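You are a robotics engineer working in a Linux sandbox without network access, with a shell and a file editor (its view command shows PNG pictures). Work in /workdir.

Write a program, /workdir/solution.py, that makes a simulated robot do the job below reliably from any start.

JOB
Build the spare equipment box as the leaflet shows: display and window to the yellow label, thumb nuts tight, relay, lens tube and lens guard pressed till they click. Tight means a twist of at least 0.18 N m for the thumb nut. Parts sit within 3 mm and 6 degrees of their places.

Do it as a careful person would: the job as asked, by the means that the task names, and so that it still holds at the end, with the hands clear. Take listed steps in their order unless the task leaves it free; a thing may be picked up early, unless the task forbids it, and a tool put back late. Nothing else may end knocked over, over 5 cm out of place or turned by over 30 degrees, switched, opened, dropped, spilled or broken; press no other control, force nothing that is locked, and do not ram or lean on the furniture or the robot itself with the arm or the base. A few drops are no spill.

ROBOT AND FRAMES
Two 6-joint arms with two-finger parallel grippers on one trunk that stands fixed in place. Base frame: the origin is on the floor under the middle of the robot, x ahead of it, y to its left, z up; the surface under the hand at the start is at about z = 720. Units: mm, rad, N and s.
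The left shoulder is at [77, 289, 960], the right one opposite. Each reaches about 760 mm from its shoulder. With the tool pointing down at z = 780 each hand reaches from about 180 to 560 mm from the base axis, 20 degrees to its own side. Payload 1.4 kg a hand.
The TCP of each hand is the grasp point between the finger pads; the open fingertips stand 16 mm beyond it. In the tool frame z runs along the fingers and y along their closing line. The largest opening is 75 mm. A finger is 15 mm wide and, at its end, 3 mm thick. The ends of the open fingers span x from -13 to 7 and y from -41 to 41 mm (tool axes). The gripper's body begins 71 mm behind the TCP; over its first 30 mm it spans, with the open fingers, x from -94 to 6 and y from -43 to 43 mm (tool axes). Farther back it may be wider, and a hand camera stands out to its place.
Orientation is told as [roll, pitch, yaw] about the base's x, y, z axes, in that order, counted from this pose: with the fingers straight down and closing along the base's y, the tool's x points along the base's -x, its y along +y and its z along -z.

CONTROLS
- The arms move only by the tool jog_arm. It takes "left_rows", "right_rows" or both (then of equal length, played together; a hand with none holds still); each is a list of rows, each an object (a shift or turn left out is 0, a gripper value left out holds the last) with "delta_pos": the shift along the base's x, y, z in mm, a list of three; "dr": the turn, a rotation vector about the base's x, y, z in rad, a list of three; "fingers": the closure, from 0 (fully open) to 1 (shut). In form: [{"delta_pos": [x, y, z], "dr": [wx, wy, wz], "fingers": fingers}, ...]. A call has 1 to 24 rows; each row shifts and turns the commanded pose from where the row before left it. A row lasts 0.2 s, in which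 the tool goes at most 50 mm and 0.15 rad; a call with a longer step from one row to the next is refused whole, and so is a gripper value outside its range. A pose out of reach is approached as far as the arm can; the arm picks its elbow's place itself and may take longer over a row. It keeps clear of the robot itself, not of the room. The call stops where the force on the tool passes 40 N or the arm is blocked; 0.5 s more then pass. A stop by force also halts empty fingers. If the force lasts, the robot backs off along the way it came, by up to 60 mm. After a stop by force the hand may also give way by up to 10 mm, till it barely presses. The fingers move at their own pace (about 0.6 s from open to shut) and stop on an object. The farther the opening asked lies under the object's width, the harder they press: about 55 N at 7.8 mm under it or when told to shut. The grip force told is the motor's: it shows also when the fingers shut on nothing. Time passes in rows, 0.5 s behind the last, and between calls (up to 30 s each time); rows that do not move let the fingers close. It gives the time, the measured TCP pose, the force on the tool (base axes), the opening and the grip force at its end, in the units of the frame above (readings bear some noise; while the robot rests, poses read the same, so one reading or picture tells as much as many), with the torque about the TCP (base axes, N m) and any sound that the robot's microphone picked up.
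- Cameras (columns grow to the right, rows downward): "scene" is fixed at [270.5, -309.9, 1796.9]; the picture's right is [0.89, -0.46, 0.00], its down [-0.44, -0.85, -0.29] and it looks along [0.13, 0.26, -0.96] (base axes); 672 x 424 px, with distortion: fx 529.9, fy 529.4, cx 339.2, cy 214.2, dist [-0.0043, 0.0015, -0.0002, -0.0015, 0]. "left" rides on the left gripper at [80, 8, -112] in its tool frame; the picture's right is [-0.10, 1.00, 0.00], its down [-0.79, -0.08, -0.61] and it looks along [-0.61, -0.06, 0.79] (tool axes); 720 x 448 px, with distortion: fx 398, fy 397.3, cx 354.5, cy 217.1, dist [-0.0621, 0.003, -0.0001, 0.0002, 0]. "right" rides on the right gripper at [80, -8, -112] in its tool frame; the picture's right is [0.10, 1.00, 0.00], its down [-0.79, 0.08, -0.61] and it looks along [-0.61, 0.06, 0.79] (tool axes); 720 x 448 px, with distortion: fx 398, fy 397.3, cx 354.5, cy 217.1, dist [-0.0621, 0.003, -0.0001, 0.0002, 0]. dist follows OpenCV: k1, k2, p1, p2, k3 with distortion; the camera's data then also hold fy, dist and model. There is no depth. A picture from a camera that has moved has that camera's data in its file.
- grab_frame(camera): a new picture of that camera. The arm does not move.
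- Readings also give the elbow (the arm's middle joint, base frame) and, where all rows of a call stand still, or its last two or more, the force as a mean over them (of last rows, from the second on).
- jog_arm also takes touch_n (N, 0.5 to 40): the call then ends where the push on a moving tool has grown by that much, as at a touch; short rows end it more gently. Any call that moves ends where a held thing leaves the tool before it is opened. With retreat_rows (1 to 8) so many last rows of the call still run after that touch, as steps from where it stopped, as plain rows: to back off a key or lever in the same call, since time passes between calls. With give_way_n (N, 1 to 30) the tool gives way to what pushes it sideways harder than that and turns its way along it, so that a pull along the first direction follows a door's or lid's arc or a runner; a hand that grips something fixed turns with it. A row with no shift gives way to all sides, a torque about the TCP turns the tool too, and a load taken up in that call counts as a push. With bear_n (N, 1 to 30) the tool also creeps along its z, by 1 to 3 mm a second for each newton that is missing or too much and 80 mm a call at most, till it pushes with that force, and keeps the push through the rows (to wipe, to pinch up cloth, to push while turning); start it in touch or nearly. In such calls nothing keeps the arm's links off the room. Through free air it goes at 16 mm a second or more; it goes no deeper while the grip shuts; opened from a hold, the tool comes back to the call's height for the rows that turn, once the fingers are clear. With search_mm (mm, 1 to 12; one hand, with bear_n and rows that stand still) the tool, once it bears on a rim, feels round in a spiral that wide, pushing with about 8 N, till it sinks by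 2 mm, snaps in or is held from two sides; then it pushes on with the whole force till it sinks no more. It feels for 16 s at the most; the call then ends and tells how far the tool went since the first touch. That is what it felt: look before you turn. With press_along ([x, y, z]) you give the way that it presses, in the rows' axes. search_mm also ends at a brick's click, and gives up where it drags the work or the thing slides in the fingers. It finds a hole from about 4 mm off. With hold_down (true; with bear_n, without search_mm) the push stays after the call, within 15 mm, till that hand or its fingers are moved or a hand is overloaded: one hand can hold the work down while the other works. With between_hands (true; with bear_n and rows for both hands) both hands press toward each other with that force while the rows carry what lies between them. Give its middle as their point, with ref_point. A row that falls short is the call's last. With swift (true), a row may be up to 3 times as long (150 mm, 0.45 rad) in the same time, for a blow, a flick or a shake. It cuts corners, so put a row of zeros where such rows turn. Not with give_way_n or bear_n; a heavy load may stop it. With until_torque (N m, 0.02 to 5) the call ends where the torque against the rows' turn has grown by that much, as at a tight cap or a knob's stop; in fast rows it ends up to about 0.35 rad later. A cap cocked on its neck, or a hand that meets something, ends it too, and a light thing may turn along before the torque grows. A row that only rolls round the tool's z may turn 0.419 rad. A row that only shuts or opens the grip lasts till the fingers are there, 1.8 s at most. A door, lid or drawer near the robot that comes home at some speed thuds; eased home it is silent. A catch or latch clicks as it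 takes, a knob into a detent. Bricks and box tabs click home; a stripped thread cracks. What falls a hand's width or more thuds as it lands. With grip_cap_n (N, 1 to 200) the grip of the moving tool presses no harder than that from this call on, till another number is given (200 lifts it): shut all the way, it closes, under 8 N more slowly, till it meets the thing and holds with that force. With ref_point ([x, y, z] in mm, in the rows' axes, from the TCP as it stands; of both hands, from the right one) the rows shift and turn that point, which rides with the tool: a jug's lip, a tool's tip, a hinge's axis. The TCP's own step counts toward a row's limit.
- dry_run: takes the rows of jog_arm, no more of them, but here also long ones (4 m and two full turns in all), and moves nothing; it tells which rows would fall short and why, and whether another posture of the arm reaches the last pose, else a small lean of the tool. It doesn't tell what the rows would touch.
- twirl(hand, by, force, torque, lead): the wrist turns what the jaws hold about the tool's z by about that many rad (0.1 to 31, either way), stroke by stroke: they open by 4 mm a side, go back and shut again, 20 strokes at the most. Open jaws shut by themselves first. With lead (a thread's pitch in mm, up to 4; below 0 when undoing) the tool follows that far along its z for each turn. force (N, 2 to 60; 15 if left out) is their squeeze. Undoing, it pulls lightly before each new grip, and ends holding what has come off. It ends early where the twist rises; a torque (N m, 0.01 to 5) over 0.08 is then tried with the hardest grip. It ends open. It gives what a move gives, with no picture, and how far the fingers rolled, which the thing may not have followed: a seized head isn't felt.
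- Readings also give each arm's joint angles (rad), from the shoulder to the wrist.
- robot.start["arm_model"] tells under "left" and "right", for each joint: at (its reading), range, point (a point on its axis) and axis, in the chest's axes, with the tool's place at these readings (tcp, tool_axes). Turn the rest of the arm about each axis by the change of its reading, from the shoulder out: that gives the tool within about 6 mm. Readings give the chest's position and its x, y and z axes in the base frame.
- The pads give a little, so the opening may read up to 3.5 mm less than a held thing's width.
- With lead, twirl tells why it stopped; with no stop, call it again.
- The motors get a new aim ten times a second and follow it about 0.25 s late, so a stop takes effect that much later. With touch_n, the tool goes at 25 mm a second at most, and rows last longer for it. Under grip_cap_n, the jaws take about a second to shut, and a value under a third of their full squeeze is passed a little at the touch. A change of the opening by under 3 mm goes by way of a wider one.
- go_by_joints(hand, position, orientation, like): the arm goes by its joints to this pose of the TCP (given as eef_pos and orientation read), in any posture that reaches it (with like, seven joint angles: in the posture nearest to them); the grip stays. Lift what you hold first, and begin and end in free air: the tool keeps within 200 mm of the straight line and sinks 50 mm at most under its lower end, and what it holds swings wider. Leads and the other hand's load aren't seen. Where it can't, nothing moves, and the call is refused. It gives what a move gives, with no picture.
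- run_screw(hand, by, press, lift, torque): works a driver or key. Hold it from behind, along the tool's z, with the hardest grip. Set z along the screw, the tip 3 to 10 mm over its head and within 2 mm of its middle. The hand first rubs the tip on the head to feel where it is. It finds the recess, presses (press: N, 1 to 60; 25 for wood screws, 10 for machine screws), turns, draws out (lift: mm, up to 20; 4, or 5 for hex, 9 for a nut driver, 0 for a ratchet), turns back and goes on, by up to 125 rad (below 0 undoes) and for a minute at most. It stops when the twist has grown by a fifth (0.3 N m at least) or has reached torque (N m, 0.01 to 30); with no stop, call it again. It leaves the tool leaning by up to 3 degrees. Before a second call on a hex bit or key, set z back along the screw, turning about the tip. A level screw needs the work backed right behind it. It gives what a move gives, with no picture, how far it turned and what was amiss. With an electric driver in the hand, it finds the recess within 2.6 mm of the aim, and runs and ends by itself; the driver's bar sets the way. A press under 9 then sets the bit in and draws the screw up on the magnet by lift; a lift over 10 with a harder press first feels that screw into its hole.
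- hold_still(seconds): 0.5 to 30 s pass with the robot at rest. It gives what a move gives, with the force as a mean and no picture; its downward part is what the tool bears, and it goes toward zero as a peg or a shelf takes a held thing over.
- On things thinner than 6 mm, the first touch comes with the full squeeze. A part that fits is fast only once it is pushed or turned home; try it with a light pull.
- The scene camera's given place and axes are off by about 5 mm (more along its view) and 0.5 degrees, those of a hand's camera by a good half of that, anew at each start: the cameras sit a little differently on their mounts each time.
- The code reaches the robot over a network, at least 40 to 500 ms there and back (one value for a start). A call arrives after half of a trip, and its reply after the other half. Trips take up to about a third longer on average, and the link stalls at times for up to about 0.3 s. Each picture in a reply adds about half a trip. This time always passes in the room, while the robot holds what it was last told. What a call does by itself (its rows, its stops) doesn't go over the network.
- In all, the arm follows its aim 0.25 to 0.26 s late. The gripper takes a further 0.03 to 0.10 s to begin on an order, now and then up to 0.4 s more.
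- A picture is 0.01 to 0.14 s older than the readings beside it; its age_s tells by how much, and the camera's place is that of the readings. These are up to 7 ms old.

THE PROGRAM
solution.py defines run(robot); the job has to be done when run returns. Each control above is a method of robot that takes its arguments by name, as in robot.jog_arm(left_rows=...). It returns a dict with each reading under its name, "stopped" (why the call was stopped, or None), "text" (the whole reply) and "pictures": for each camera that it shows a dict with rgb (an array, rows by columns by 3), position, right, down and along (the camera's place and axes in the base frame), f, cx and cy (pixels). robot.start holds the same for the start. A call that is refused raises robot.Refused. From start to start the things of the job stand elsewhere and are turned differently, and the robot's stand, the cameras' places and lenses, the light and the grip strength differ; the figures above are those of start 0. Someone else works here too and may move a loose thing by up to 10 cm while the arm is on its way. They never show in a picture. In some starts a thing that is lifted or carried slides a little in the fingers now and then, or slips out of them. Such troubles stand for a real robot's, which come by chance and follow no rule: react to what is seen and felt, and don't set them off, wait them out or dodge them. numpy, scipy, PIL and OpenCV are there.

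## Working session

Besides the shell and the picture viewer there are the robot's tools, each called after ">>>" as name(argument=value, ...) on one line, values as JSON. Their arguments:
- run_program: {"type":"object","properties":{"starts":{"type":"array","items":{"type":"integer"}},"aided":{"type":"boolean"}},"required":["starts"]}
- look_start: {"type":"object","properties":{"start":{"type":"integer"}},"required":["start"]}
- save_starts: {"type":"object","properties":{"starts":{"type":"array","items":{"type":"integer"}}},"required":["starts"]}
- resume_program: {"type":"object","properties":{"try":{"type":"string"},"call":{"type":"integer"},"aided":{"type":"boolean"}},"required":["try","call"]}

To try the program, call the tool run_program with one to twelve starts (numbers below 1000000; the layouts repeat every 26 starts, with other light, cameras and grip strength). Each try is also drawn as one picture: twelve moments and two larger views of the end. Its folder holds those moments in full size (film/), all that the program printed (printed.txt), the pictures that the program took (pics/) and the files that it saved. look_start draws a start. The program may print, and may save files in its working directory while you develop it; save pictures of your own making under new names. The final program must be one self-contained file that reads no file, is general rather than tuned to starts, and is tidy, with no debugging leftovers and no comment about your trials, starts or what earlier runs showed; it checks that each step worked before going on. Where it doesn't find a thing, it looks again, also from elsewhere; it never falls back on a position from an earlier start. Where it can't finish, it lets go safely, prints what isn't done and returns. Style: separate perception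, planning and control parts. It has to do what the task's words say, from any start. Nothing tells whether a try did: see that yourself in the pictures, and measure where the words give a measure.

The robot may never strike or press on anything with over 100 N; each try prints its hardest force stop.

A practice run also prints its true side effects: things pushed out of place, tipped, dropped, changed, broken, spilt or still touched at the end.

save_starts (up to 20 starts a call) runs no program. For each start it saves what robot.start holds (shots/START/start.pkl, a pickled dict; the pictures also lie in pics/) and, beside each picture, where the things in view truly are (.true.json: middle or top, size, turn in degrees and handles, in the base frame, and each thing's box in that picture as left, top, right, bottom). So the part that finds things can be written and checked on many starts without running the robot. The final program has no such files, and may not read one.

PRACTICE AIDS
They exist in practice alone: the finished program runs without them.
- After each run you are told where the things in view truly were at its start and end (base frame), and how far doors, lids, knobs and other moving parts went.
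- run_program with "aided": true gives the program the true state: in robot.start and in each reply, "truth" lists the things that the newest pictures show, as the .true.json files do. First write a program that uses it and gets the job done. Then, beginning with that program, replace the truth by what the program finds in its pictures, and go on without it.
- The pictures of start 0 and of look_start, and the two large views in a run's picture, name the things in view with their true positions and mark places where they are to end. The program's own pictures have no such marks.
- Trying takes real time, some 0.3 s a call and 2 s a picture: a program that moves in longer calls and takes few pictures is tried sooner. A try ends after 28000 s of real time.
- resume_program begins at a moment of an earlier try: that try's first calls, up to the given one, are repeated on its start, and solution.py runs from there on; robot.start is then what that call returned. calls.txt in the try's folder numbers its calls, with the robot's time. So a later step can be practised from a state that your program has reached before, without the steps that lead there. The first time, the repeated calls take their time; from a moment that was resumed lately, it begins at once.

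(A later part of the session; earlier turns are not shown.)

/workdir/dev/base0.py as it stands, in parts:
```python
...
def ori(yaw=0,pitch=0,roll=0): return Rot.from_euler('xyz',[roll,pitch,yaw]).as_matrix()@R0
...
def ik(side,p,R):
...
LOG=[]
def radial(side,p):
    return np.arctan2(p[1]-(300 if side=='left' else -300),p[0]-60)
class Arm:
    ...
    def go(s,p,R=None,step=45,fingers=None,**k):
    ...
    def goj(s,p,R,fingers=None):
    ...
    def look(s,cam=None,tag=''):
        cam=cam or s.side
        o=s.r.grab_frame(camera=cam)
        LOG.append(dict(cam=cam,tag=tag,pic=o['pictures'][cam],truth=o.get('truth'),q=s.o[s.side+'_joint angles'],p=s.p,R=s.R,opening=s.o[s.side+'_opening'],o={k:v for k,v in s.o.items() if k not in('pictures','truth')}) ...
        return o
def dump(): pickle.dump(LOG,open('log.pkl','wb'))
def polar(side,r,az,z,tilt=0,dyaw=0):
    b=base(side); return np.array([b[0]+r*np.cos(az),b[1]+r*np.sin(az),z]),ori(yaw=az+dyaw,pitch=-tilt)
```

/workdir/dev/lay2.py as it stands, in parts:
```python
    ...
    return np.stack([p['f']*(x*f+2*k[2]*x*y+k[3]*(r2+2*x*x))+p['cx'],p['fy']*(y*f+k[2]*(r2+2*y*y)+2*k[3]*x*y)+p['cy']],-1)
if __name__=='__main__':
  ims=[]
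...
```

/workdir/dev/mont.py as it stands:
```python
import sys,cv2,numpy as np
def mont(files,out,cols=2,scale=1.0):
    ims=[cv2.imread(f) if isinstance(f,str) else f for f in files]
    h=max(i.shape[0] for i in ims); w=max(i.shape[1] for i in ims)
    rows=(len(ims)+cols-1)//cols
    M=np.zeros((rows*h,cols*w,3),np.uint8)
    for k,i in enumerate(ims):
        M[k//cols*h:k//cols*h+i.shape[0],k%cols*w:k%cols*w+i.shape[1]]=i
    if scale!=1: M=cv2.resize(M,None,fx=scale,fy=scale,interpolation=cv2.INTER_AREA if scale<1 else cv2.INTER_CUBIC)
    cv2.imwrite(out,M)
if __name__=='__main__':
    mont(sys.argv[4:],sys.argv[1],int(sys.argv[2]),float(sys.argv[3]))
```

```bash
cd /workdir; for d in $(ls -d runs/* | tail -4); do echo $d; cat $d/printed.txt; done
```

```text
runs/007_start0
no ik [414.89 -57.2  940.  ]
no ik [ 487.85 -257.07  940.  ]
no ik [ 456.06 -467.45  940.  ]
no ik [414.89  57.2  940.  ]
no ik [487.85 257.07 940.  ]
no ik [456.06 467.45 940.  ]
real 1797869574.9187074 1797869674.5502973
runs/007_start13
no ik [414.89 -57.2  940.  ]
no ik [ 487.85 -257.07  940.  ]
no ik [ 456.06 -467.45  940.  ]
no ik [414.89  57.2  940.  ]
no ik [487.85 257.07 940.  ]
no ik [456.06 467.45 940.  ]
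real 1797869575.5708146 1797869664.3342378
runs/007_start19
no ik [414.89 -57.2  940.  ]
no ik [ 487.85 -257.07  940.  ]
no ik [ 456.06 -467.45  940.  ]
no ik [414.89  57.2  940.  ]
no ik [487.85 257.07 940.  ]
no ik [456.06 467.45 940.  ]
real 1797869574.9122493 1797869663.8365676
runs/007_start7
no ik [414.89 -57.2  940.  ]
no ik [ 487.85 -257.07  940.  ]
no ik [ 456.06 -467.45  940.  ]
no ik [414.89  57.2  940.  ]
no ik [487.85 257.07 940.  ]
no ik [456.06 467.45 940.  ]
real 1797869575.685619 1797869665.1392853
```

```bash
cd /workdir
python3 - <<'E'
import pickle,sys
sys.path.insert(0,'dev')
from mont import mont
ims=[]
for s,ks in ((13,(2,3,4,9,14,15)),(19,(3,4,6,14,15,20))):
    L=pickle.load(open(f'runs/007_start{s}/log.pkl','rb'))
    ims+=[L[k]['pic']['rgb'][...,::-1] for k in ks]
mont(ims,'view/m.png',3,0.9)
E
```

```text
(no output)
```

View /workdir/view/m.png

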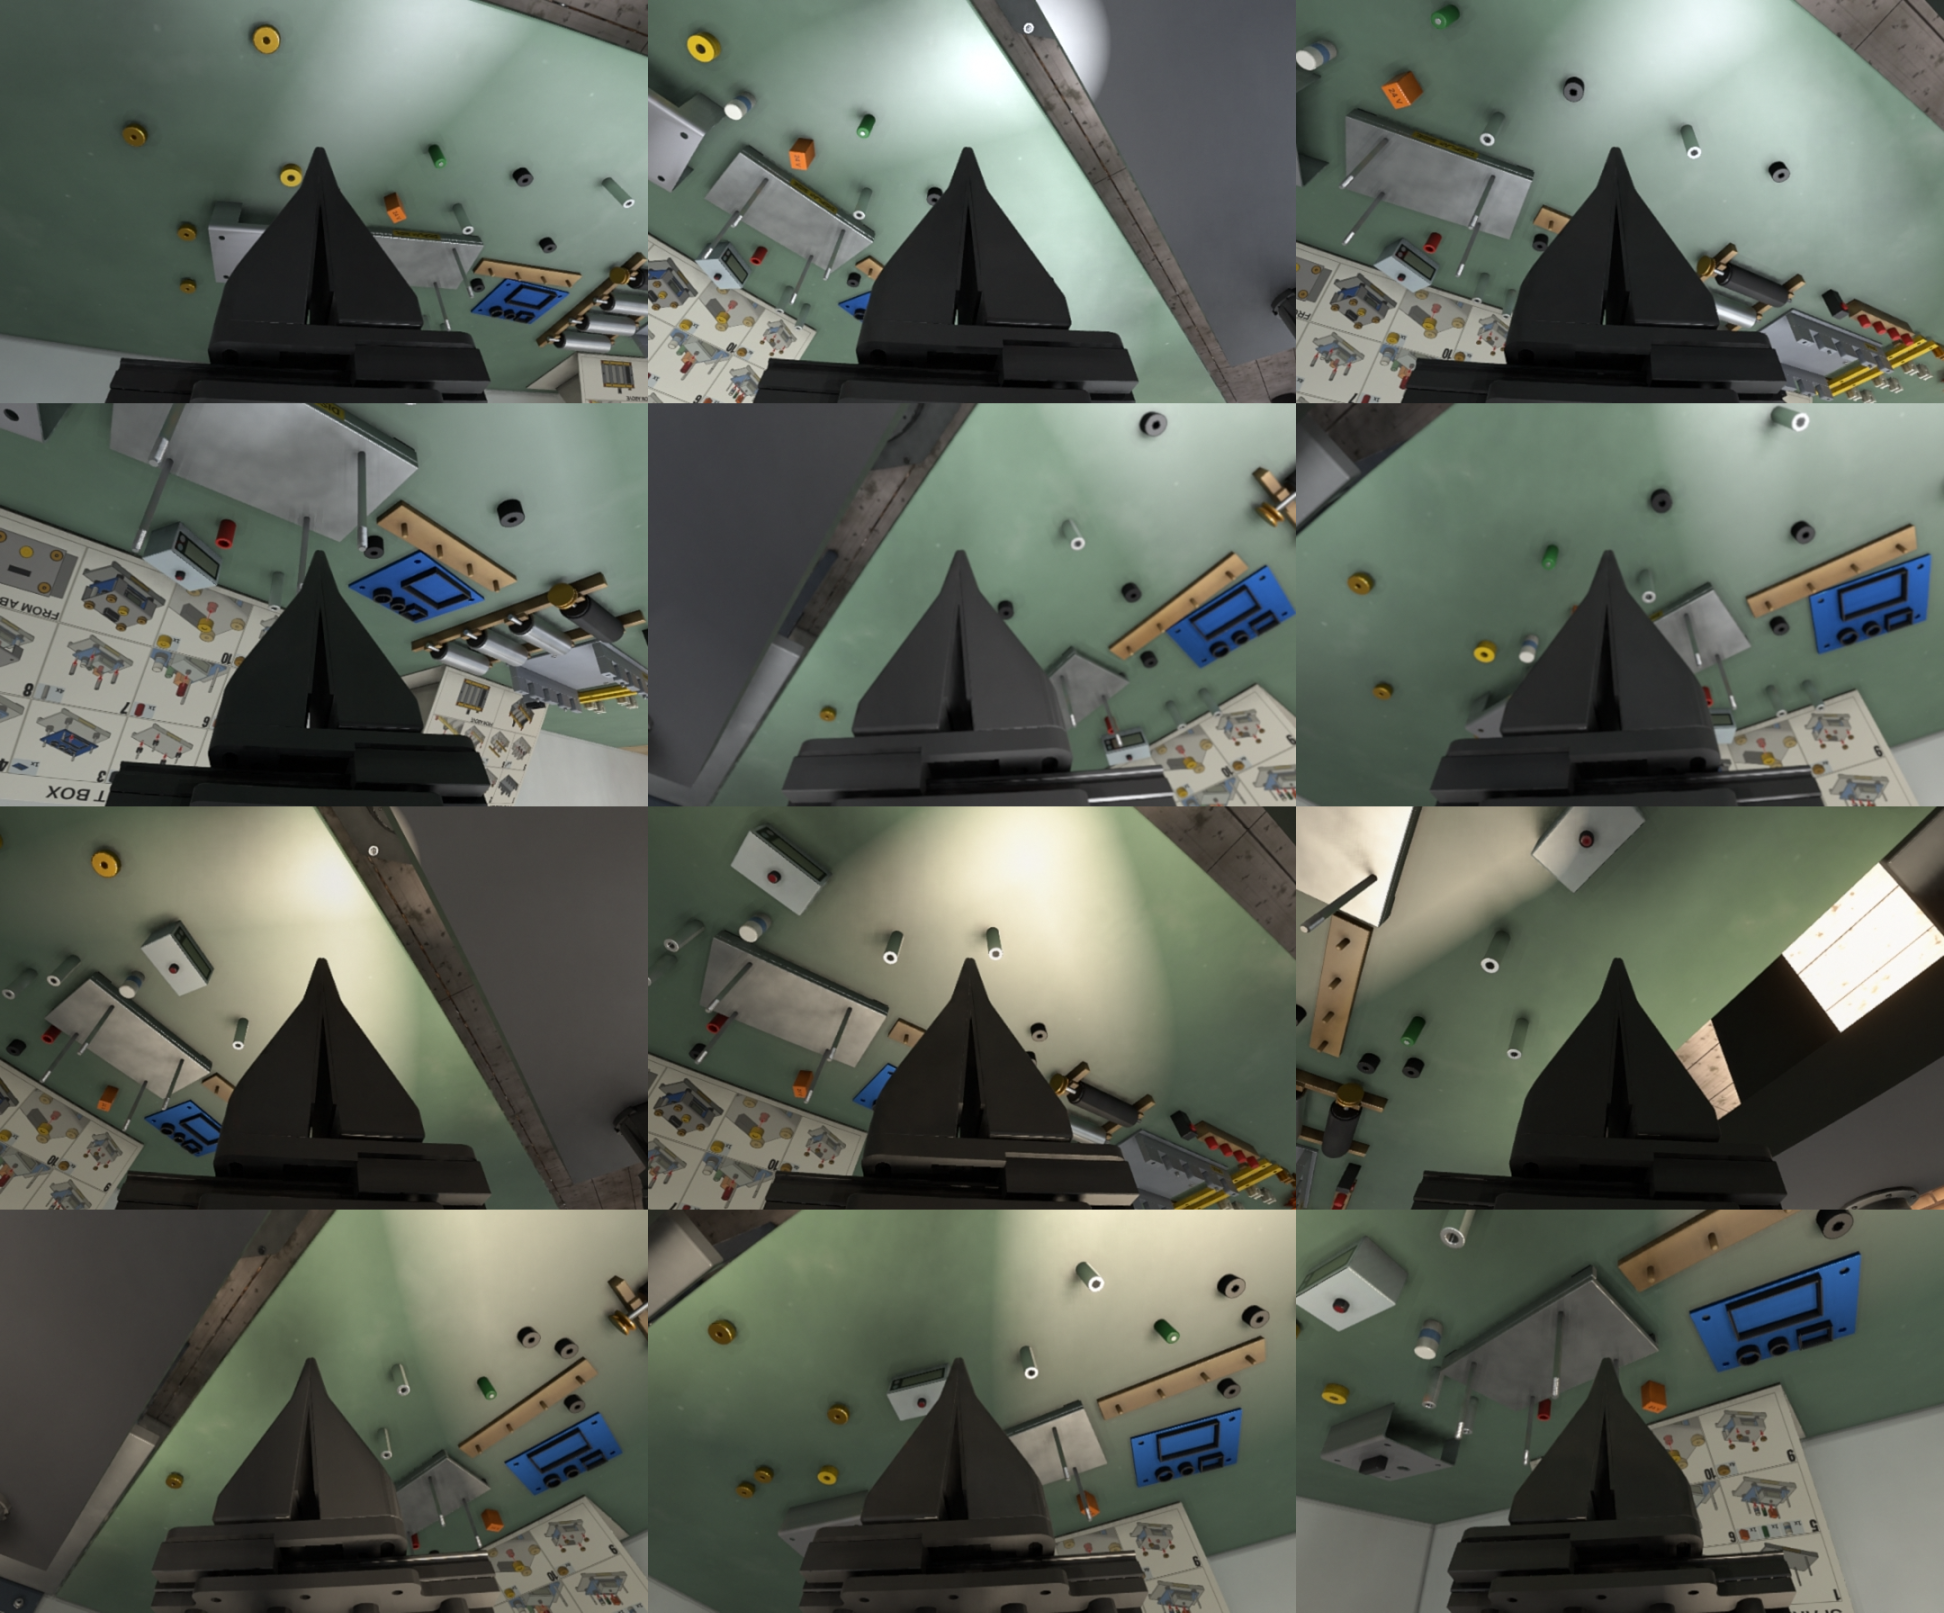

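```bash
cd /workdir; cat dev/base0.py > solution.py; cat >> solution.py <<'E'
def view(A,X,h,dy=0,tilt=0,ahead=25):
    az=radial(A.side,X)+dy
    for t in np.arange(tilt,1.0,0.05):
        R=ori(yaw=az,pitch=-t); p=np.array(X,float)-R[:,2]*h-R[:,0]*(0.35*h-10)*0
        if ik(A.side,p,R) is not None: break
    A.goj(p+[0,0,0],R); A.look(tag=str(X))
def run(robot):
    L=Arm(robot,'left'); R=Arm(robot,'right'); L.verbose=R.verbose=False
    L.goj(*polar('left',250,0.9,980))
    for X in ([370,-112,740],[452,-125,740],[436,-265,735],[461,-212,740],[287,-325,730],[378,14,735],[449,-40,750]):
        view(R,X,70); view(R,X,70,dy=0.9 if X[1]<-100 else -0.7,tilt=0.35)
    R.go(R.cp+[0,0,90])
    for dy,t in ((0,0),(0.9,0.1),(-0.9,0.1),(1.7,0.0),(-1.7,0.)): 
        view(R,[561,-281,780],100,dy=dy,tilt=t)
    R.goj(*polar('right',300,0,950))
    view(R,[556,-75,790],90); view(R,[556,-75,790],110,dy=-0.5); view(R,[690,-60,740],150)
    R.goj(*polar('right',250,-0.9,950))
    for dy in (0,0.8,-0.8):
        view(L,[632,179,730],110,dy=dy)
    view(L,[632,179,730],60)
    L.goj(*polar('left',300,0,950))
    # gripper seen by the other hand
    for yaw in (0,-1.57):
        R.goj([330,-110,830],ori(yaw=yaw+0.0 if yaw==0 else 1.57),fingers=0.5)
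        L.goj([330,110,900],ori(yaw=-1.57,pitch=-0.5),fingers=0); L.look(tag='grip'); L.look('scene')
        L.goj([330,200,900],ori(yaw=-1.57,pitch=-0.5))
    dump()
E
```

```text
(no output)
```

>>> run_program(starts=[13], aided=true)

```text
start 13: the program ran to its end; ended at 92 s after 67 calls; force stops 0; side effects: none; picture: runs/008_start13/film.png
truly, at the start (base frame, mm): stud bracket middle [556.0, -75.0, 771.0], turned -85.0 degrees; damper middle [347.0, 263.0, 727.0], turned -51.0 degrees; spacer sleeve middle [361.0, 140.0, 743.0], turned 67.0 degrees; damper middle [378.0, 14.0, 727.0], turned 3.0 degrees; spacer sleeve middle [714.0, 28.0, 743.0], turned -10.0 degrees; damper middle [595.0, 70.0, 727.0], turned 110.0 degrees; spacer sleeve middle [732.0, 77.0, 743.0], turned -10.0 degrees; damper middle [483.0, 128.0, 727.0], turned 159.0 degrees; spacer sleeve middle [449.0, -40.0, 743.0], turned -88.0 degrees; carrier plate middle [632.0, 179.0, 727.0], turned -96.0 degrees; spare gauge middle [726.0, -78.0, 741.0], turned -120.0 degrees; backup cell middle [370.0, -112.0, 737.0], turned -59.0 degrees; drier cartridge middle [461.0, -212.0, 737.0], turned 49.0 degrees; hood middle [561.0, -281.0, 755.0], turned -82.0 degrees; thumb nut middle [287.0, -325.0, 727.0], turned -58.0 degrees; thumb nut middle [425.0, -458.0, 727.0], turned -23.0 degrees
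truly, at the end (base frame, mm): stud bracket middle [556.0, -75.0, 771.0], turned -85.0 degrees; spacer sleeve middle [361.0, 140.0, 743.0], turned 67.0 degrees; damper middle [378.0, 14.0, 727.0], turned 3.0 degrees; spacer sleeve middle [714.0, 28.0, 743.0], turned -10.0 degrees; damper middle [595.0, 70.0, 727.0], turned 110.0 degrees; spacer sleeve middle [732.0, 77.0, 743.0], turned -10.0 degrees; damper middle [483.0, 128.0, 727.0], turned 159.0 degrees; spacer sleeve middle [449.0, -40.0, 743.0], turned -88.0 degrees; carrier plate middle [632.0, 179.0, 727.0], turned -96.0 degrees; spare gauge middle [726.0, -78.0, 741.0], turned -120.0 degrees; backup cell middle [370.0, -112.0, 737.0], turned -59.0 degrees; drier cartridge middle [461.0, -212.0, 737.0], turned 49.0 degrees; hood middle [561.0, -281.0, 755.0], turned -82.0 degrees; thumb nut middle [287.0, -325.0, 727.0], turned -58.0 degrees; thumb nut middle [425.0, -458.0, 727.0], turned -23.0 degrees; thumb nut middle [573.0, -398.0, 727.0], turned 101.0 degrees
```

```bash
cd /workdir; python3 - <<'E'
import pickle,sys,cv2
sys.path.insert(0,'dev')
from mont import mont
L=pickle.load(open(f'runs/008_start13/log.pkl','rb'))
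ims=[]
for k,l in enumerate(L):
    i=l['pic']['rgb'][...,::-1].copy(); cv2.putText(i,str(k),(10,40),0,1.3,(0,0,255),3); ims.append(i)
mont(ims,'view/m.png',5,0.5)
E
```

```text
(no output)
```

View /workdir/view/m.png

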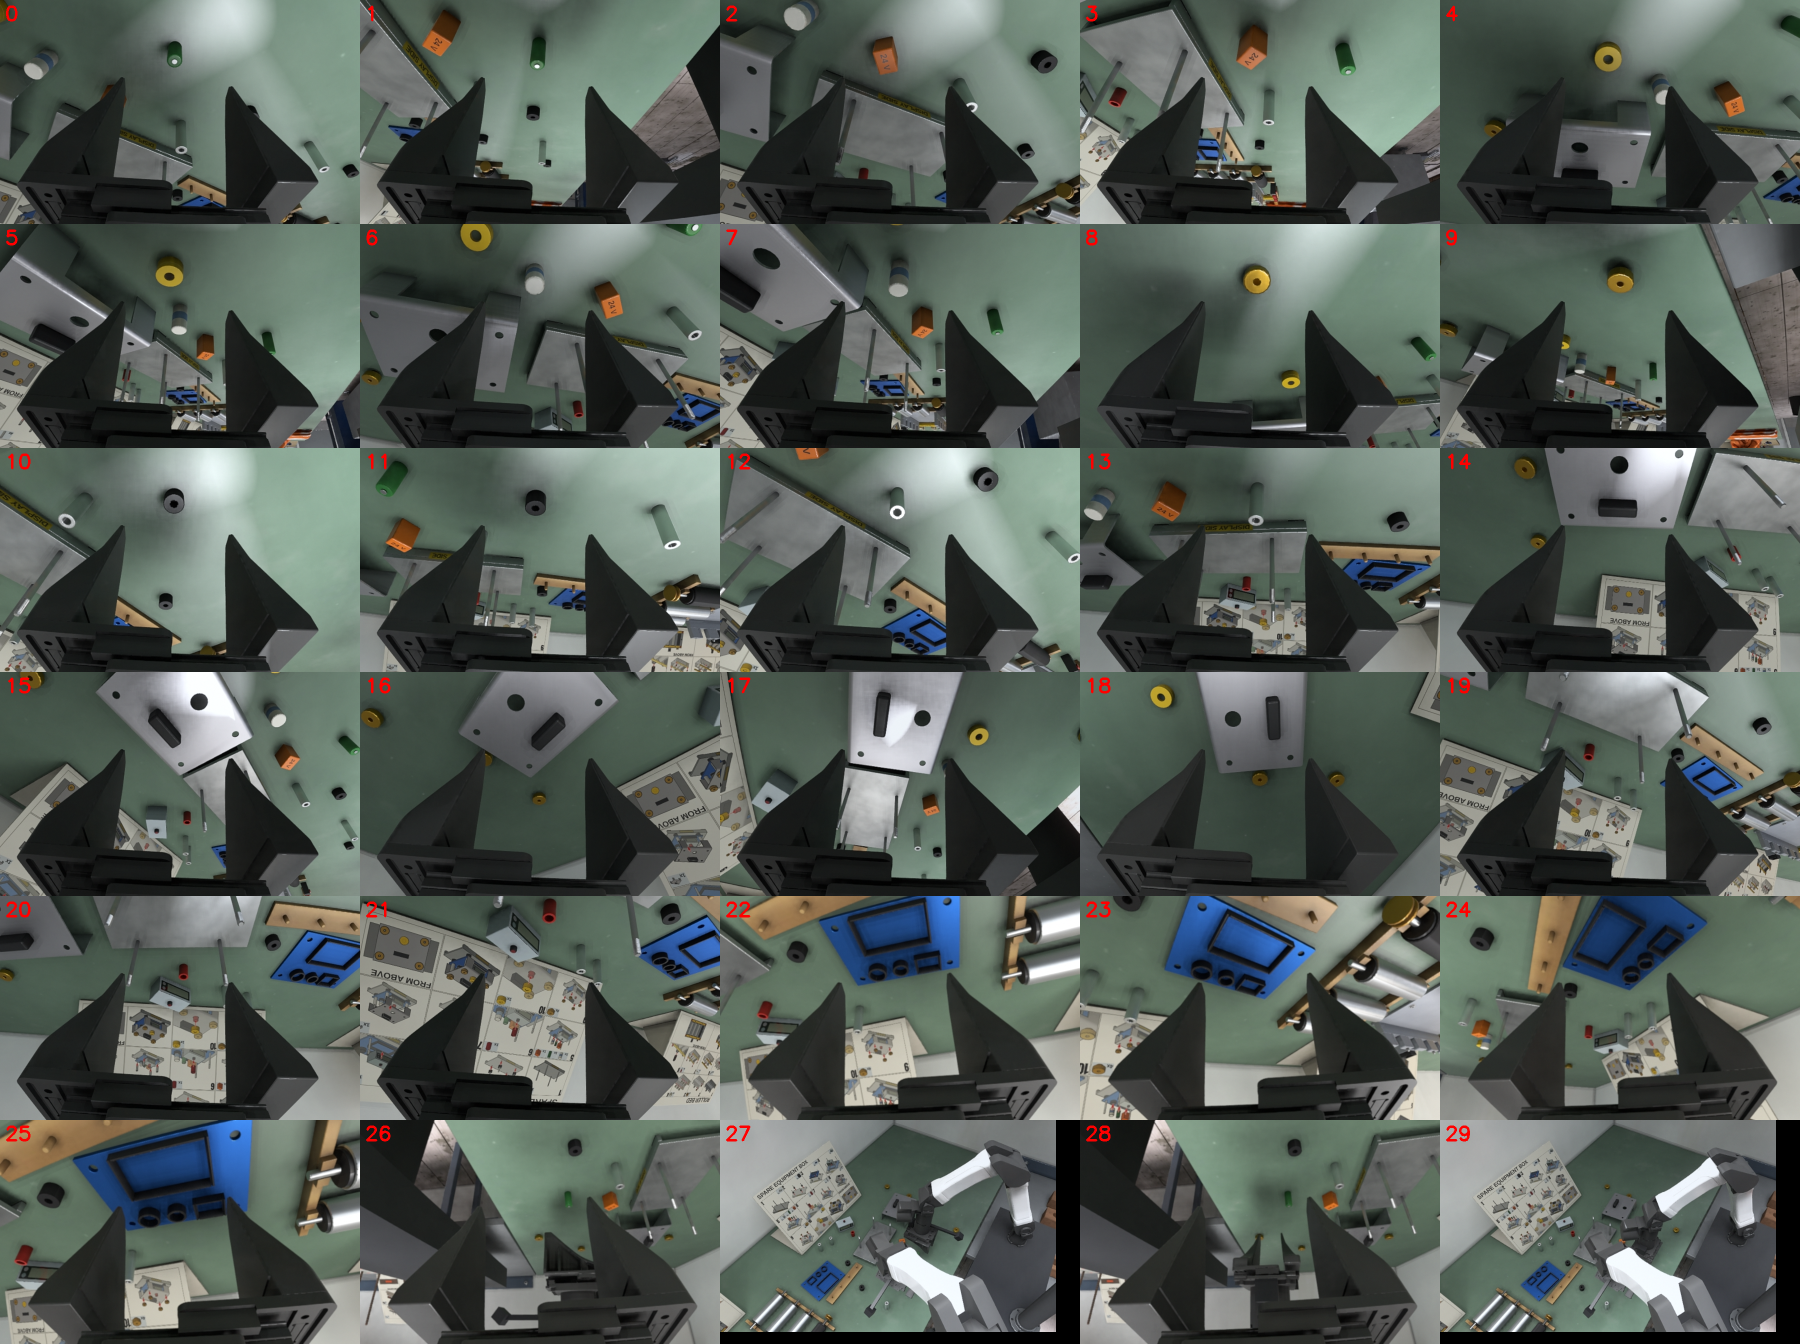

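```bash
cd /workdir; python3 - <<'E'
import pickle,sys,cv2,numpy as np
sys.path.insert(0,'dev')
from mont import mont
L=pickle.load(open(f'runs/008_start13/log.pkl','rb'))
ims=[]
def crop(k,x,y,r=50,z=4):
    i=L[k]['pic']['rgb'][...,::-1]; i=cv2.copyMakeBorder(i,r,r,r,r,0)[y:y+2*r,x:x+2*r]
    return cv2.resize(cv2.convertScaleAbs(i,alpha=1.4),None,fx=z,fy=z,interpolation=cv2.INTER_CUBIC)
for a in ((0,348,108),(1,356,104),(2,330,112),(3,345,98),(5,338,100),(7,358,105),(8,354,114),(9,360,112),(11,350,108),(13,352,115),(21,378,40),(21,310,70)): ims.append(crop(*a))
mont(ims,'view/m.png',4,1)
a=cv2.resize(cv2.convertScaleAbs(L[25]['pic']['rgb'][0:240,130:540,::-1].copy(),alpha=1.6),None,fx=2.5,fy=2.5,interpolation=cv2.INTER_CUBIC)
b=cv2.resize(cv2.convertScaleAbs(L[26]['pic']['rgb'][200:420,240:500,::-1].copy(),alpha=2.5),None,fx=2.7,fy=2.7,interpolation=cv2.INTER_CUBIC)
cv2.imwrite('view/a.png',np.hstack([a[:594],b[:594]]))
E
```

```text
(no output)
```

View /workdir/view/m.png

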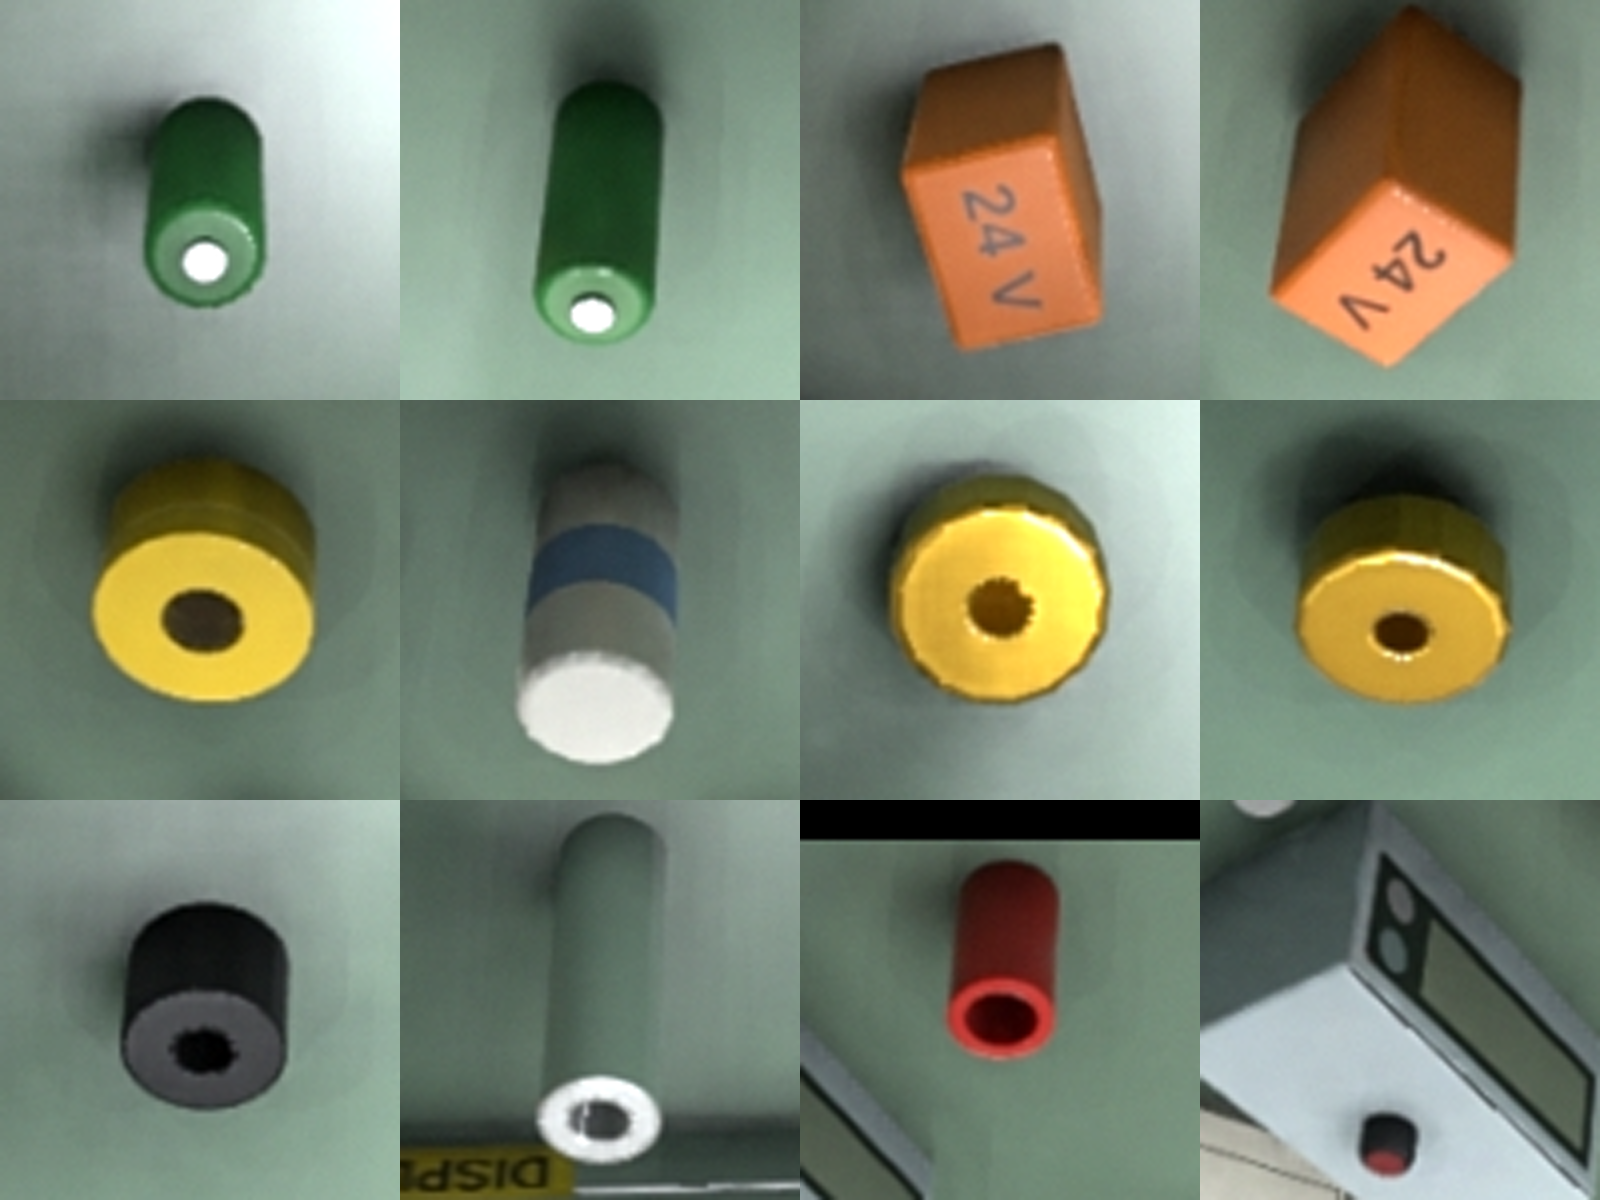

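View /workdir/view/a.png

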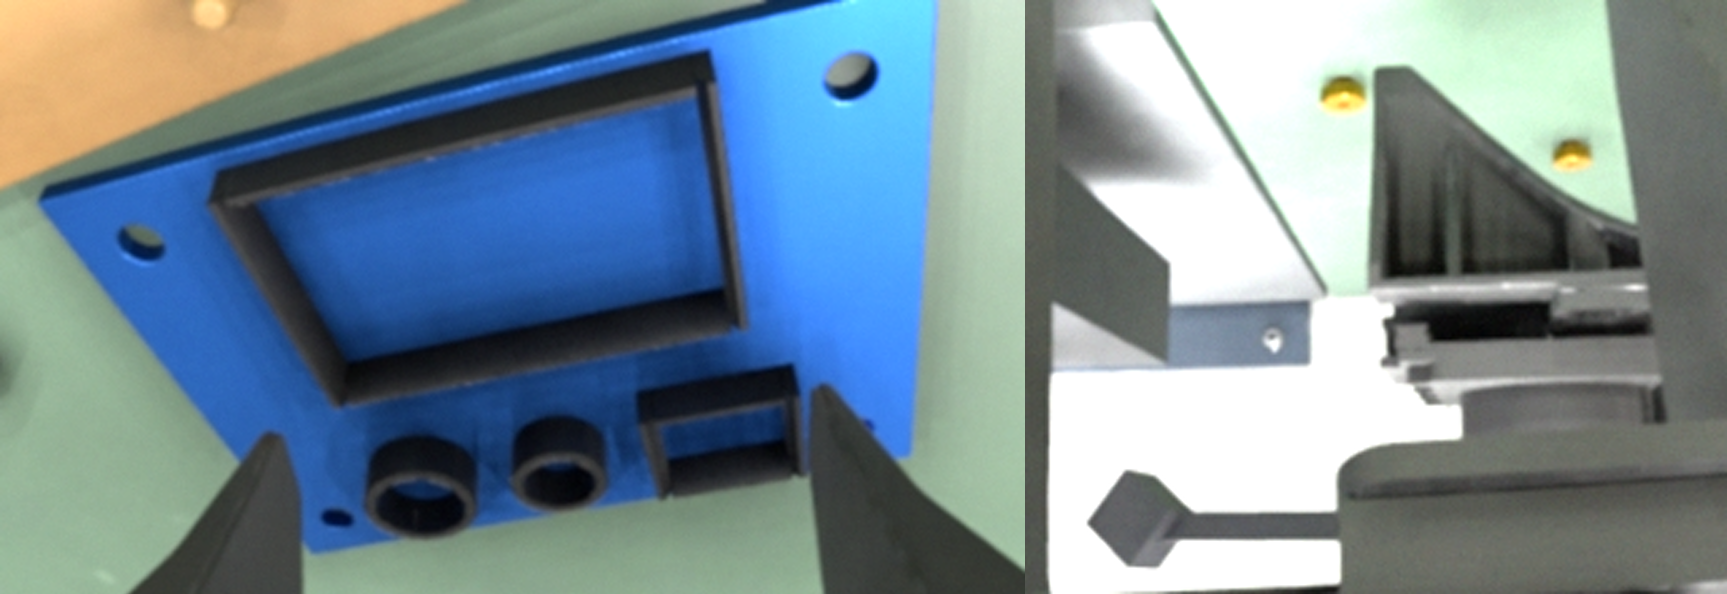

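```bash
cd /workdir; mkdir -p src; cat > src/a_geometry.py <<'E'
"""Builds the spare equipment box of the leaflet with two arms and their hand cameras.

The file has four parts: geometry (frames, arm and part models), perception (pictures to poses),
planning (grasps, free places, paths) and control (arm moves and the steps of the job).
Units are mm, rad, N and s.
"""
import itertools
from dataclasses import dataclass, field

import cv2
import numpy as np
from scipy.optimize import least_squares
from scipy.spatial.transform import Rotation

cv2.setNumThreads(1)

# ======================================================================================
# Geometry: frames
# ======================================================================================

TABLE_Z = 720.0
UP = np.array([0.0, 0.0, 1.0])
TOOL_DOWN = np.diag([-1.0, 1.0, -1.0])


def rot_x(a):
    c, s = np.cos(a), np.sin(a)
    return np.array([[1, 0, 0], [0, c, -s], [0, s, c]])


def rot_y(a):
    c, s = np.cos(a), np.sin(a)
    return np.array([[c, 0, s], [0, 1, 0], [-s, 0, c]])


def rot_z(a):
    c, s = np.cos(a), np.sin(a)
    return np.array([[c, -s, 0], [s, c, 0], [0, 0, 1]])


def rot_of(vector):
    return cv2.Rodrigues(np.asarray(vector, float))[0]


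def vector_of(rotation):
    return Rotation.from_matrix(rotation).as_rotvec()


def wrap(angle, period=2 * np.pi):
    return (angle + period / 2) % period - period / 2


def norm(v):
    return float(np.linalg.norm(v))


def unit(v):
    return v / (np.linalg.norm(v, axis=-1, keepdims=True) + 1e-12)


class Pose:
    """A rigid transform. Calling it maps points; @ chains it with another."""

    def __init__(self, p=(0, 0, 0), R=None):
        self.p = np.array(p, float)
        self.R = np.eye(3) if R is None else np.array(R, float)

    def __call__(self, points):
        return np.asarray(points, float) @ self.R.T + self.p

    def __matmul__(self, other):
        return Pose(self(other.p), self.R @ other.R)

    def inv(self):
        return Pose(-self.p @ self.R, self.R.T)

    def shifted(self, by):
        return Pose(self.p + by, self.R)

    def raised(self, by):
        return Pose(self.p + by * UP, self.R)

    def moved(self, twist, centre):
        """Shifted by twist[:3] and turned by twist[3:] about centre, both in the outer frame."""
        turn = rot_of(twist[3:])
        return Pose(centre + turn @ (self.p - centre) + twist[:3], turn @ self.R)

    @property
    def yaw(self):
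        return float(np.arctan2(self.R[1, 0] - self.R[0, 1], self.R[0, 0] + self.R[1, 1]))

    @property
    def lean(self):
        return float(np.arccos(np.clip(self.R[2, 2], -1, 1)))


def upright(x, y, z=TABLE_Z, yaw=0.0):
    return Pose((x, y, z), rot_z(yaw))


def tool_axes(heading, tilt=0.0):
    """Tool axes with the fingers leaning by tilt towards heading and closing level."""
    return rot_z(heading) @ rot_y(-tilt) @ TOOL_DOWN


# ======================================================================================
# Geometry: the arms
# ======================================================================================

SIDES = ("left", "right")
SIGN = {"left": -1.0, "right": 1.0}
ARM_BASE = {"left": np.array([60.0, 300.0, 960.0]), "right": np.array([60.0, -300.0, 960.0])}
SHOULDER, UPPER_ARM, WRIST = 20.0, 264.0, 74.0
FOREARM = np.array([-60.0, 0.0, 245.0])
WRIST_TO_TCP = np.array([44.0, 0.0, 166.3])


def forward(side, q):
    """The tool's pose for six joint angles (turn, shoulder, elbow, pitch, swing, roll)."""
    turn, pitch = rot_z(q[0]), q[1] + q[2] + q[3]
    R = turn @ rot_y(pitch) @ rot_x(q[4]) @ rot_z(q[5])
    wrist = (np.array([SHOULDER, 0, 0]) + UPPER_ARM * rot_y(q[1])[:, 2] + rot_y(q[1] + q[2]) @ FOREARM
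             + WRIST * rot_y(pitch)[:, 2])
    return Pose(ARM_BASE[side] + turn @ wrist + R @ WRIST_TO_TCP, R)


def inverse(side, tool, spare=1.5, roll_limit=2.0):
    """The joint angles for a tool pose, or None if it leaves under `spare` mm of reach."""
    wrist = tool.p - tool.R @ WRIST_TO_TCP - ARM_BASE[side]
    turn = np.arctan2(wrist[1], wrist[0])
    M = rot_z(-turn) @ tool.R
    swing = -np.arcsin(np.clip(M[1, 2], -1, 1))
    pitch = np.arctan2(M[0, 2], M[2, 2]) % (2 * np.pi)
    roll = np.arctan2(M[1, 0], M[1, 1])
    out = np.hypot(wrist[0], wrist[1]) - SHOULDER - WRIST * np.sin(pitch)
    up = wrist[2] - WRIST * np.cos(pitch)
    span, forearm = np.hypot(out, up), norm(FOREARM)
    if not 130 < span < UPPER_ARM + forearm - spare:
        return None
    bend = np.arccos((span ** 2 - UPPER_ARM ** 2 - forearm ** 2) / (2 * UPPER_ARM * forearm))
    shoulder = np.arctan2(out, up) - np.arctan2(forearm * np.sin(bend), UPPER_ARM + forearm * np.cos(bend))
    elbow = bend + np.arctan2(-FOREARM[0], FOREARM[2])
    q = np.array([turn, shoulder, elbow, pitch - shoulder - elbow, swing, roll])
    if abs(q[3]) > 1.51 or abs(swing) > 1.4 or abs(roll) > roll_limit or shoulder > 2.0:
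        return None
    return q


def joints_of(side, reply):
    j, s = reply[side + "_joint angles"], SIGN[side]
    return np.array([s * j[0], j[1], j[3], j[4], s * (j[5] - np.pi / 2), s * j[6]])


def tool_of(side, reply):
    R = Rotation.from_euler("xyz", reply[side + "_orientation"]).as_matrix() @ TOOL_DOWN
    return Pose(reply[side + "_eef_pos"], R)


E
cat > src/b_shapes.py <<'E'
# ======================================================================================
# Geometry: shapes and their edges
# ======================================================================================

@dataclass
class Cylinder:
    r: float
    z0: float
    z1: float
    x: float = 0.0
    y: float = 0.0
    rims: str = "top bottom sides"

    def edges(self, eye, step):
        centre = np.array([self.x, self.y, 0.0])
        away = eye[:2] - centre[:2]
        facing = np.arctan2(away[1], away[0])
        half = np.arccos(min(self.r / max(norm(away), 1e-6), 1.0))
        for name, z, seen in (("top", self.z1, eye[2] > self.z1), ("bottom", self.z0, eye[2] < self.z0)):
            if name in self.rims:
                yield arc(centre + z * UP, self.r, facing, np.pi if seen else half, step)
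        if "sides" in self.rims:
            for a in (facing - half, facing + half):
                foot = centre + self.r * np.array([np.cos(a), np.sin(a), 0])
                yield line(foot + self.z0 * UP, foot + self.z1 * UP, step)

    def span(self, start, way):
        """Where the rays start + t * way enter and leave."""
        d = start[:2] - (self.x, self.y)
        a = (way[:, :2] ** 2).sum(1) + 1e-12
        mid = -(way[:, :2] @ d) / a
        square = mid ** 2 - (d @ d - self.r ** 2) / a
        half = np.sqrt(np.maximum(square, 0))
        z = (np.array([self.z0, self.z1]) - start[2]) / (way[:, 2:] + 1e-12)
        return np.maximum(mid - half, z.min(1)), np.minimum(mid + half, z.max(1))

    def distance(self, points):
        out = np.hypot(points[..., 0] - self.x, points[..., 1] - self.y) - self.r
        return signed_length(out, np.maximum(self.z0 - points[..., 2], points[..., 2] - self.z1))

    def bounds(self):
        return (self.x - self.r, self.y - self.r, self.z0), (self.x + self.r, self.y + self.r, self.z1)


@dataclass
class Box:
    low: tuple
    high: tuple
    rims: str = "top bottom sides"

    def edges(self, eye, step):
        ends = np.array([self.low, self.high], float)
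        seen = np.array([eye < ends[0], eye > ends[1]])
        for axis, (i, j) in itertools.product(range(3), itertools.product((0, 1), repeat=2)):
            u, v = [k for k in range(3) if k != axis]
            name = "sides" if axis == 2 else "top" if j else "bottom"
            if name in self.rims and (seen[i, u] or seen[j, v]):
                a, b = ends.copy()
                a[u] = b[u] = ends[i, u]
                a[v] = b[v] = ends[j, v]
                yield line(a, b, step)

    def span(self, start, way):
        t = (np.array([self.low, self.high])[:, None] - start) / (way + 1e-12)
        return t.min(0).max(1), t.max(0).min(1)

    def distance(self, points):
        out = np.maximum(np.array(self.low) - points, points - np.array(self.high))
        return signed_length(out[..., 0], out[..., 1], out[..., 2])

    def bounds(self):
        return self.low, self.high


@dataclass
class Ring:
    """A circle drawn on a level face."""
    r: float
    z: float
    x: float = 0.0
    y: float = 0.0

    def edges(self, eye, step):
        if eye[2] > self.z:
            yield arc(np.array([self.x, self.y, self.z]), self.r, 0.0, np.pi, step)


@dataclass
class Outline:
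    """A chain of straight edges drawn on a face."""
    corners: list

    def edges(self, eye, step):
        for a, b in zip(self.corners, self.corners[1:]):
            yield line(np.array(a, float), np.array(b, float), step)


def signed_length(*outside):
    return np.sqrt(sum(np.maximum(o, 0) ** 2 for o in outside)) + np.minimum(np.maximum.reduce(outside), 0)


def line(a, b, step):
    n = int(np.clip(norm(b - a) / step, 1, 24))
    return a + np.outer((np.arange(n) + 0.5) / n, b - a), np.tile(unit(b - a), (n, 1))


def arc(centre, r, middle, half, step):
    n = int(np.clip(2 * half * r / step, 4 * half, 32) + 1)
    a = middle + half * ((np.arange(n) + 0.5) * 2 / n - 1)
    c, s, o = np.cos(a), np.sin(a), np.zeros(n)
    return centre + r * np.stack([c, s, o], 1), np.stack([-s, c, o], 1)


def centred_box(length, width, z0, z1, x=0.0, y=0.0, rims="top bottom sides"):
    return Box((x - length / 2, y - width / 2, z0), (x + length / 2, y + width / 2, z1), rims)


def rectangle(length, width, z, x=0.0, y=0.0):
    return Outline([(x + i * length / 2, y + j * width / 2, z)
                    for i, j in ((-1, -1), (1, -1), (1, 1), (-1, 1), (-1, -1))])


class Shape:
    """Solids, which hide and block things, and marks, which only show as edges."""

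    def __init__(self, solids, marks=()):
        self.solids, self.marks = list(solids), list(marks)
        corners = np.array([c for s in self.solids for c in s.bounds()], float)
        self.low, self.high = corners.min(0), corners.max(0)
        self.middle = (self.low + self.high) / 2
        self.reach = norm(self.high - self.low) / 2
        self.height = float(self.high[2])

    def edges(self, eye, step):
        """Points and directions of the edges that face the eye, and the number of each one's edge."""
        found = [e for part in self.solids + self.marks for e in part.edges(eye, step)]
        return (np.vstack([e[0] for e in found]), np.vstack([e[1] for e in found]),
                np.repeat(np.arange(len(found)), [len(e[0]) for e in found]))

    def hides(self, eye, points, depth=0.7):
        way = points - eye
        length = np.linalg.norm(way, axis=1)
        hidden = np.zeros(len(points), bool)
        for solid in self.solids:
            enter, leave = solid.span(eye, way)
            hidden |= (np.minimum(leave, 1) - np.maximum(enter, 0)) * length > depth
        return hidden

    def distance(self, points):
        return np.minimum.reduce([s.distance(points) for s in self.solids])


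E
cat > dev/lib.py <<'E'
import glob,pickle,sys,os
os.environ['OPENBLAS_NUM_THREADS']='1'
sys.path.insert(0,'/workdir/dev')
for _f in sorted(glob.glob('/workdir/src/*.py')): exec(compile(open(_f).read(),_f,'exec'))
from mont import mont
np.set_printoptions(precision=2,suppress=True,linewidth=170)
E
cat > dev/t1.py <<'E'
exec(open('/workdir/dev/lib.py').read())
L=pickle.load(open('runs/007_start13/log.pkl','rb'))
for l in L[1:23:3]:
    s=l['cam']; q=joints_of(s,l['o']); T=tool_of(s,l['o']); F=forward(s,q); p=l['pic']
    C=Pose(p['position'],np.array([p['right'],p['down'],p['along']]).T)
    M=T.inv()@C
    print(s,F.p-T.p,np.degrees(vector_of(F.R@T.R.T)),M.p,np.degrees(vector_of(M.R)),inverse(s,T)-q)
E
python3 dev/t1.py
```

```text
right [-0.31  0.13  0.18] [-0.03 -0.02  0.  ] [  80.17   -7.65 -111.02] [-30.64 -27.71  81.25] [ 0.  0. -0. -0. -0.  0.]
right [0.2  0.03 0.01] [ 0.06 -0.03  0.  ] [  79.4    -7.66 -111.26] [-30.67 -27.81  81.12] [ 0.  0. -0.  0.  0.  0.]
right [0.08 0.16 0.24] [ 0.06 -0.07  0.11] [  79.62   -7.5  -111.79] [-30.6  -27.68  81.12] [-0.  0. -0.  0.  0.  0.]
right [-0.32  0.41 -0.17] [-0.02  0.08  0.01] [  79.68   -7.47 -111.4 ] [-30.46 -27.63  81.19] [-0. -0.  0. -0.  0. -0.]
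left [0.14 0.04 0.31] [ 0.01  0.02 -0.06] [  79.31    7.1  -111.9 ] [-28.37 -31.35  91.85] [ 0. -0.  0. -0.  0. -0.]
left [ 0.   -0.36  0.16] [ 0.04  0.06 -0.  ] [  78.84    7.92 -112.01] [-28.36 -31.36  91.74] [ 0. -0.  0. -0.  0.  0.]
left [-0.15 -0.54  0.38] [-0.07 -0.13 -0.11] [  79.17    6.99 -111.4 ] [-28.53 -31.46  91.88] [ 0.  0. -0.  0.  0. -0.]
left [ 0.17 -0.22  0.04] [-0.02 -0.06 -0.01] [  78.65    8.17 -111.86] [-28.55 -31.41  91.87] [ 0. -0.  0.  0.  0.  0.]
```

```bash
cd /workdir; cat > src/d_view.py <<'E'
# ======================================================================================
# Perception: pictures
# ======================================================================================

class Picture:
    """One picture with its lens. `read` is the camera's pose as the robot tells it."""

    def __init__(self, data, camera, opening=None):
        self.camera, self.opening = camera, opening
        self.rgb = np.ascontiguousarray(data["rgb"], np.uint8)
        self.focal = np.array([data["f"], data.get("fy", data["f"])], float)
        self.centre = np.array([data["cx"], data["cy"]], float)
        self.dist = np.array(data.get("dist", np.zeros(5)), float)
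        axes = np.array([data["right"], data["down"], data["along"]], float).T
        self.read = Pose(data["position"], Rotation.from_matrix(axes).as_matrix())
        self.pose = self.read
        self.free = np.ones(self.rgb.shape[:2], np.uint8)

    def pixels(self, local):
        """Points of the camera's frame to pixels."""
        depth = np.maximum(local[..., 2], 1.0)
        x, y = local[..., 0] / depth, local[..., 1] / depth
        r2 = np.minimum(x * x + y * y, 2.5)
        k1, k2, p1, p2, k3 = self.dist
        radial = 1 + r2 * (k1 + r2 * (k2 + r2 * k3))
        bent = np.stack([x * radial + 2 * p1 * x * y + p2 * (r2 + 2 * x * x),
                         y * radial + p1 * (r2 + 2 * y * y) + 2 * p2 * x * y], -1)
        return bent * self.focal + self.centre

    def rays(self, pixels):
        """Pixels to directions in the camera's frame."""
        flat = (np.asarray(pixels, float) - self.centre) / self.focal
        ray = np.concatenate([flat, np.ones_like(flat[..., :1])], -1) * 100
        for _ in range(6):
            ray[..., :2] += (pixels - self.pixels(ray)) / self.focal * 100
        return unit(ray)

    def project(self, points):
        return self.pixels(self.pose.inv()(points))

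    def on_level(self, pixels, z):
        """Where the rays of these pixels meet the level z."""
        way = self.rays(pixels) @ self.pose.R.T
        return self.pose.p + way * ((z - self.pose.p[2]) / np.minimum(way[..., 2:], -1e-3))

    def shows(self, pixels):
        """Whether pixels lie in the picture and clear of the gripper."""
        return sample(self.free, pixels, cv2.INTER_NEAREST, cv2.BORDER_CONSTANT) > 0

    def colours(self, pixels):
        return sample(self.rgb, pixels).astype(np.float32)


def sample(image, pixels, way=cv2.INTER_LINEAR, border=cv2.BORDER_REPLICATE):
    shape = pixels.shape[:-1]
    count = int(np.prod(shape))
    grid = np.zeros(((count // 1024 + 1) * 1024, 2), np.float32)
    grid[:count] = np.clip(pixels.reshape(-1, 2), -1e4, 1e4)
    out = cv2.remap(image, grid.reshape(-1, 1024, 2), None, way, borderMode=border)
    return out.reshape((-1,) + image.shape[2:])[:count].reshape(shape + image.shape[2:])


E
cat > dev/t1.py <<'E'
exec(open('/workdir/dev/lib.py').read())
L=pickle.load(open('runs/008_start13/log.pkl','rb'))
L7=pickle.load(open('runs/007_start13/log.pkl','rb'))
def plane(l,T,o,a,b,ra,rb,s=4,gain=2.2):
    P=Picture(l['pic'],l['cam'])
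    A,B=np.meshgrid(np.arange(*ra,1/s),np.arange(*rb,1/s))
    X=T(np.array(o)+A[...,None]*a+B[...,None]*b)
    im=cv2.convertScaleAbs(P.colours(P.project(X))[...,::-1].copy(),alpha=gain)
    for x in range(ra[0],ra[1],10):
        cv2.line(im,(int((x-ra[0])*s),0),(int((x-ra[0])*s),2000),(0,0,255) if x%50==0 else (0,160,160),1)
        if x%20==0: cv2.putText(im,str(x),(int((x-ra[0])*s),12),0,0.4,(255,0,255),1)
    for x in range(rb[0],rb[1],10):
        cv2.line(im,(0,int((x-rb[0])*s)),(2000,int((x-rb[0])*s)),(0,0,255) if x%50==0 else (0,160,160),1); cv2.putText(im,str(x),(0,int((x-rb[0])*s)),0,0.4,(255,0,255),1)
    return im
ex,ey,ez=np.eye(3)
if __name__=='__main__':
  ims=[plane(L[8],tool_of('right',L[8]['o']),[7,0,0],ey,ez,(-80,80),(-110,30)),plane(L7[1],tool_of('right',L7[1]['o']),[7,0,0],ey,ez,(-80,80),(-110,30))]
  T=tool_of('right',L[26]['o']); print(T.p,L[26]['o']['right_opening'])
  ims.append(plane(L[26],T,[0,10,0],ex,ez,(-100,110),(-140,40),s=3))
  T=tool_of('right',L[28]['o'])
  ims.append(plane(L[28],T,[-20,0,0],ey,ez,(-100,110),(-140,40),s=3))
  mont(ims,'view/m.png',2,1)
E
python3 dev/t1.py
```

```text
[ 329.3 -112.4  831.1] 38.1
```

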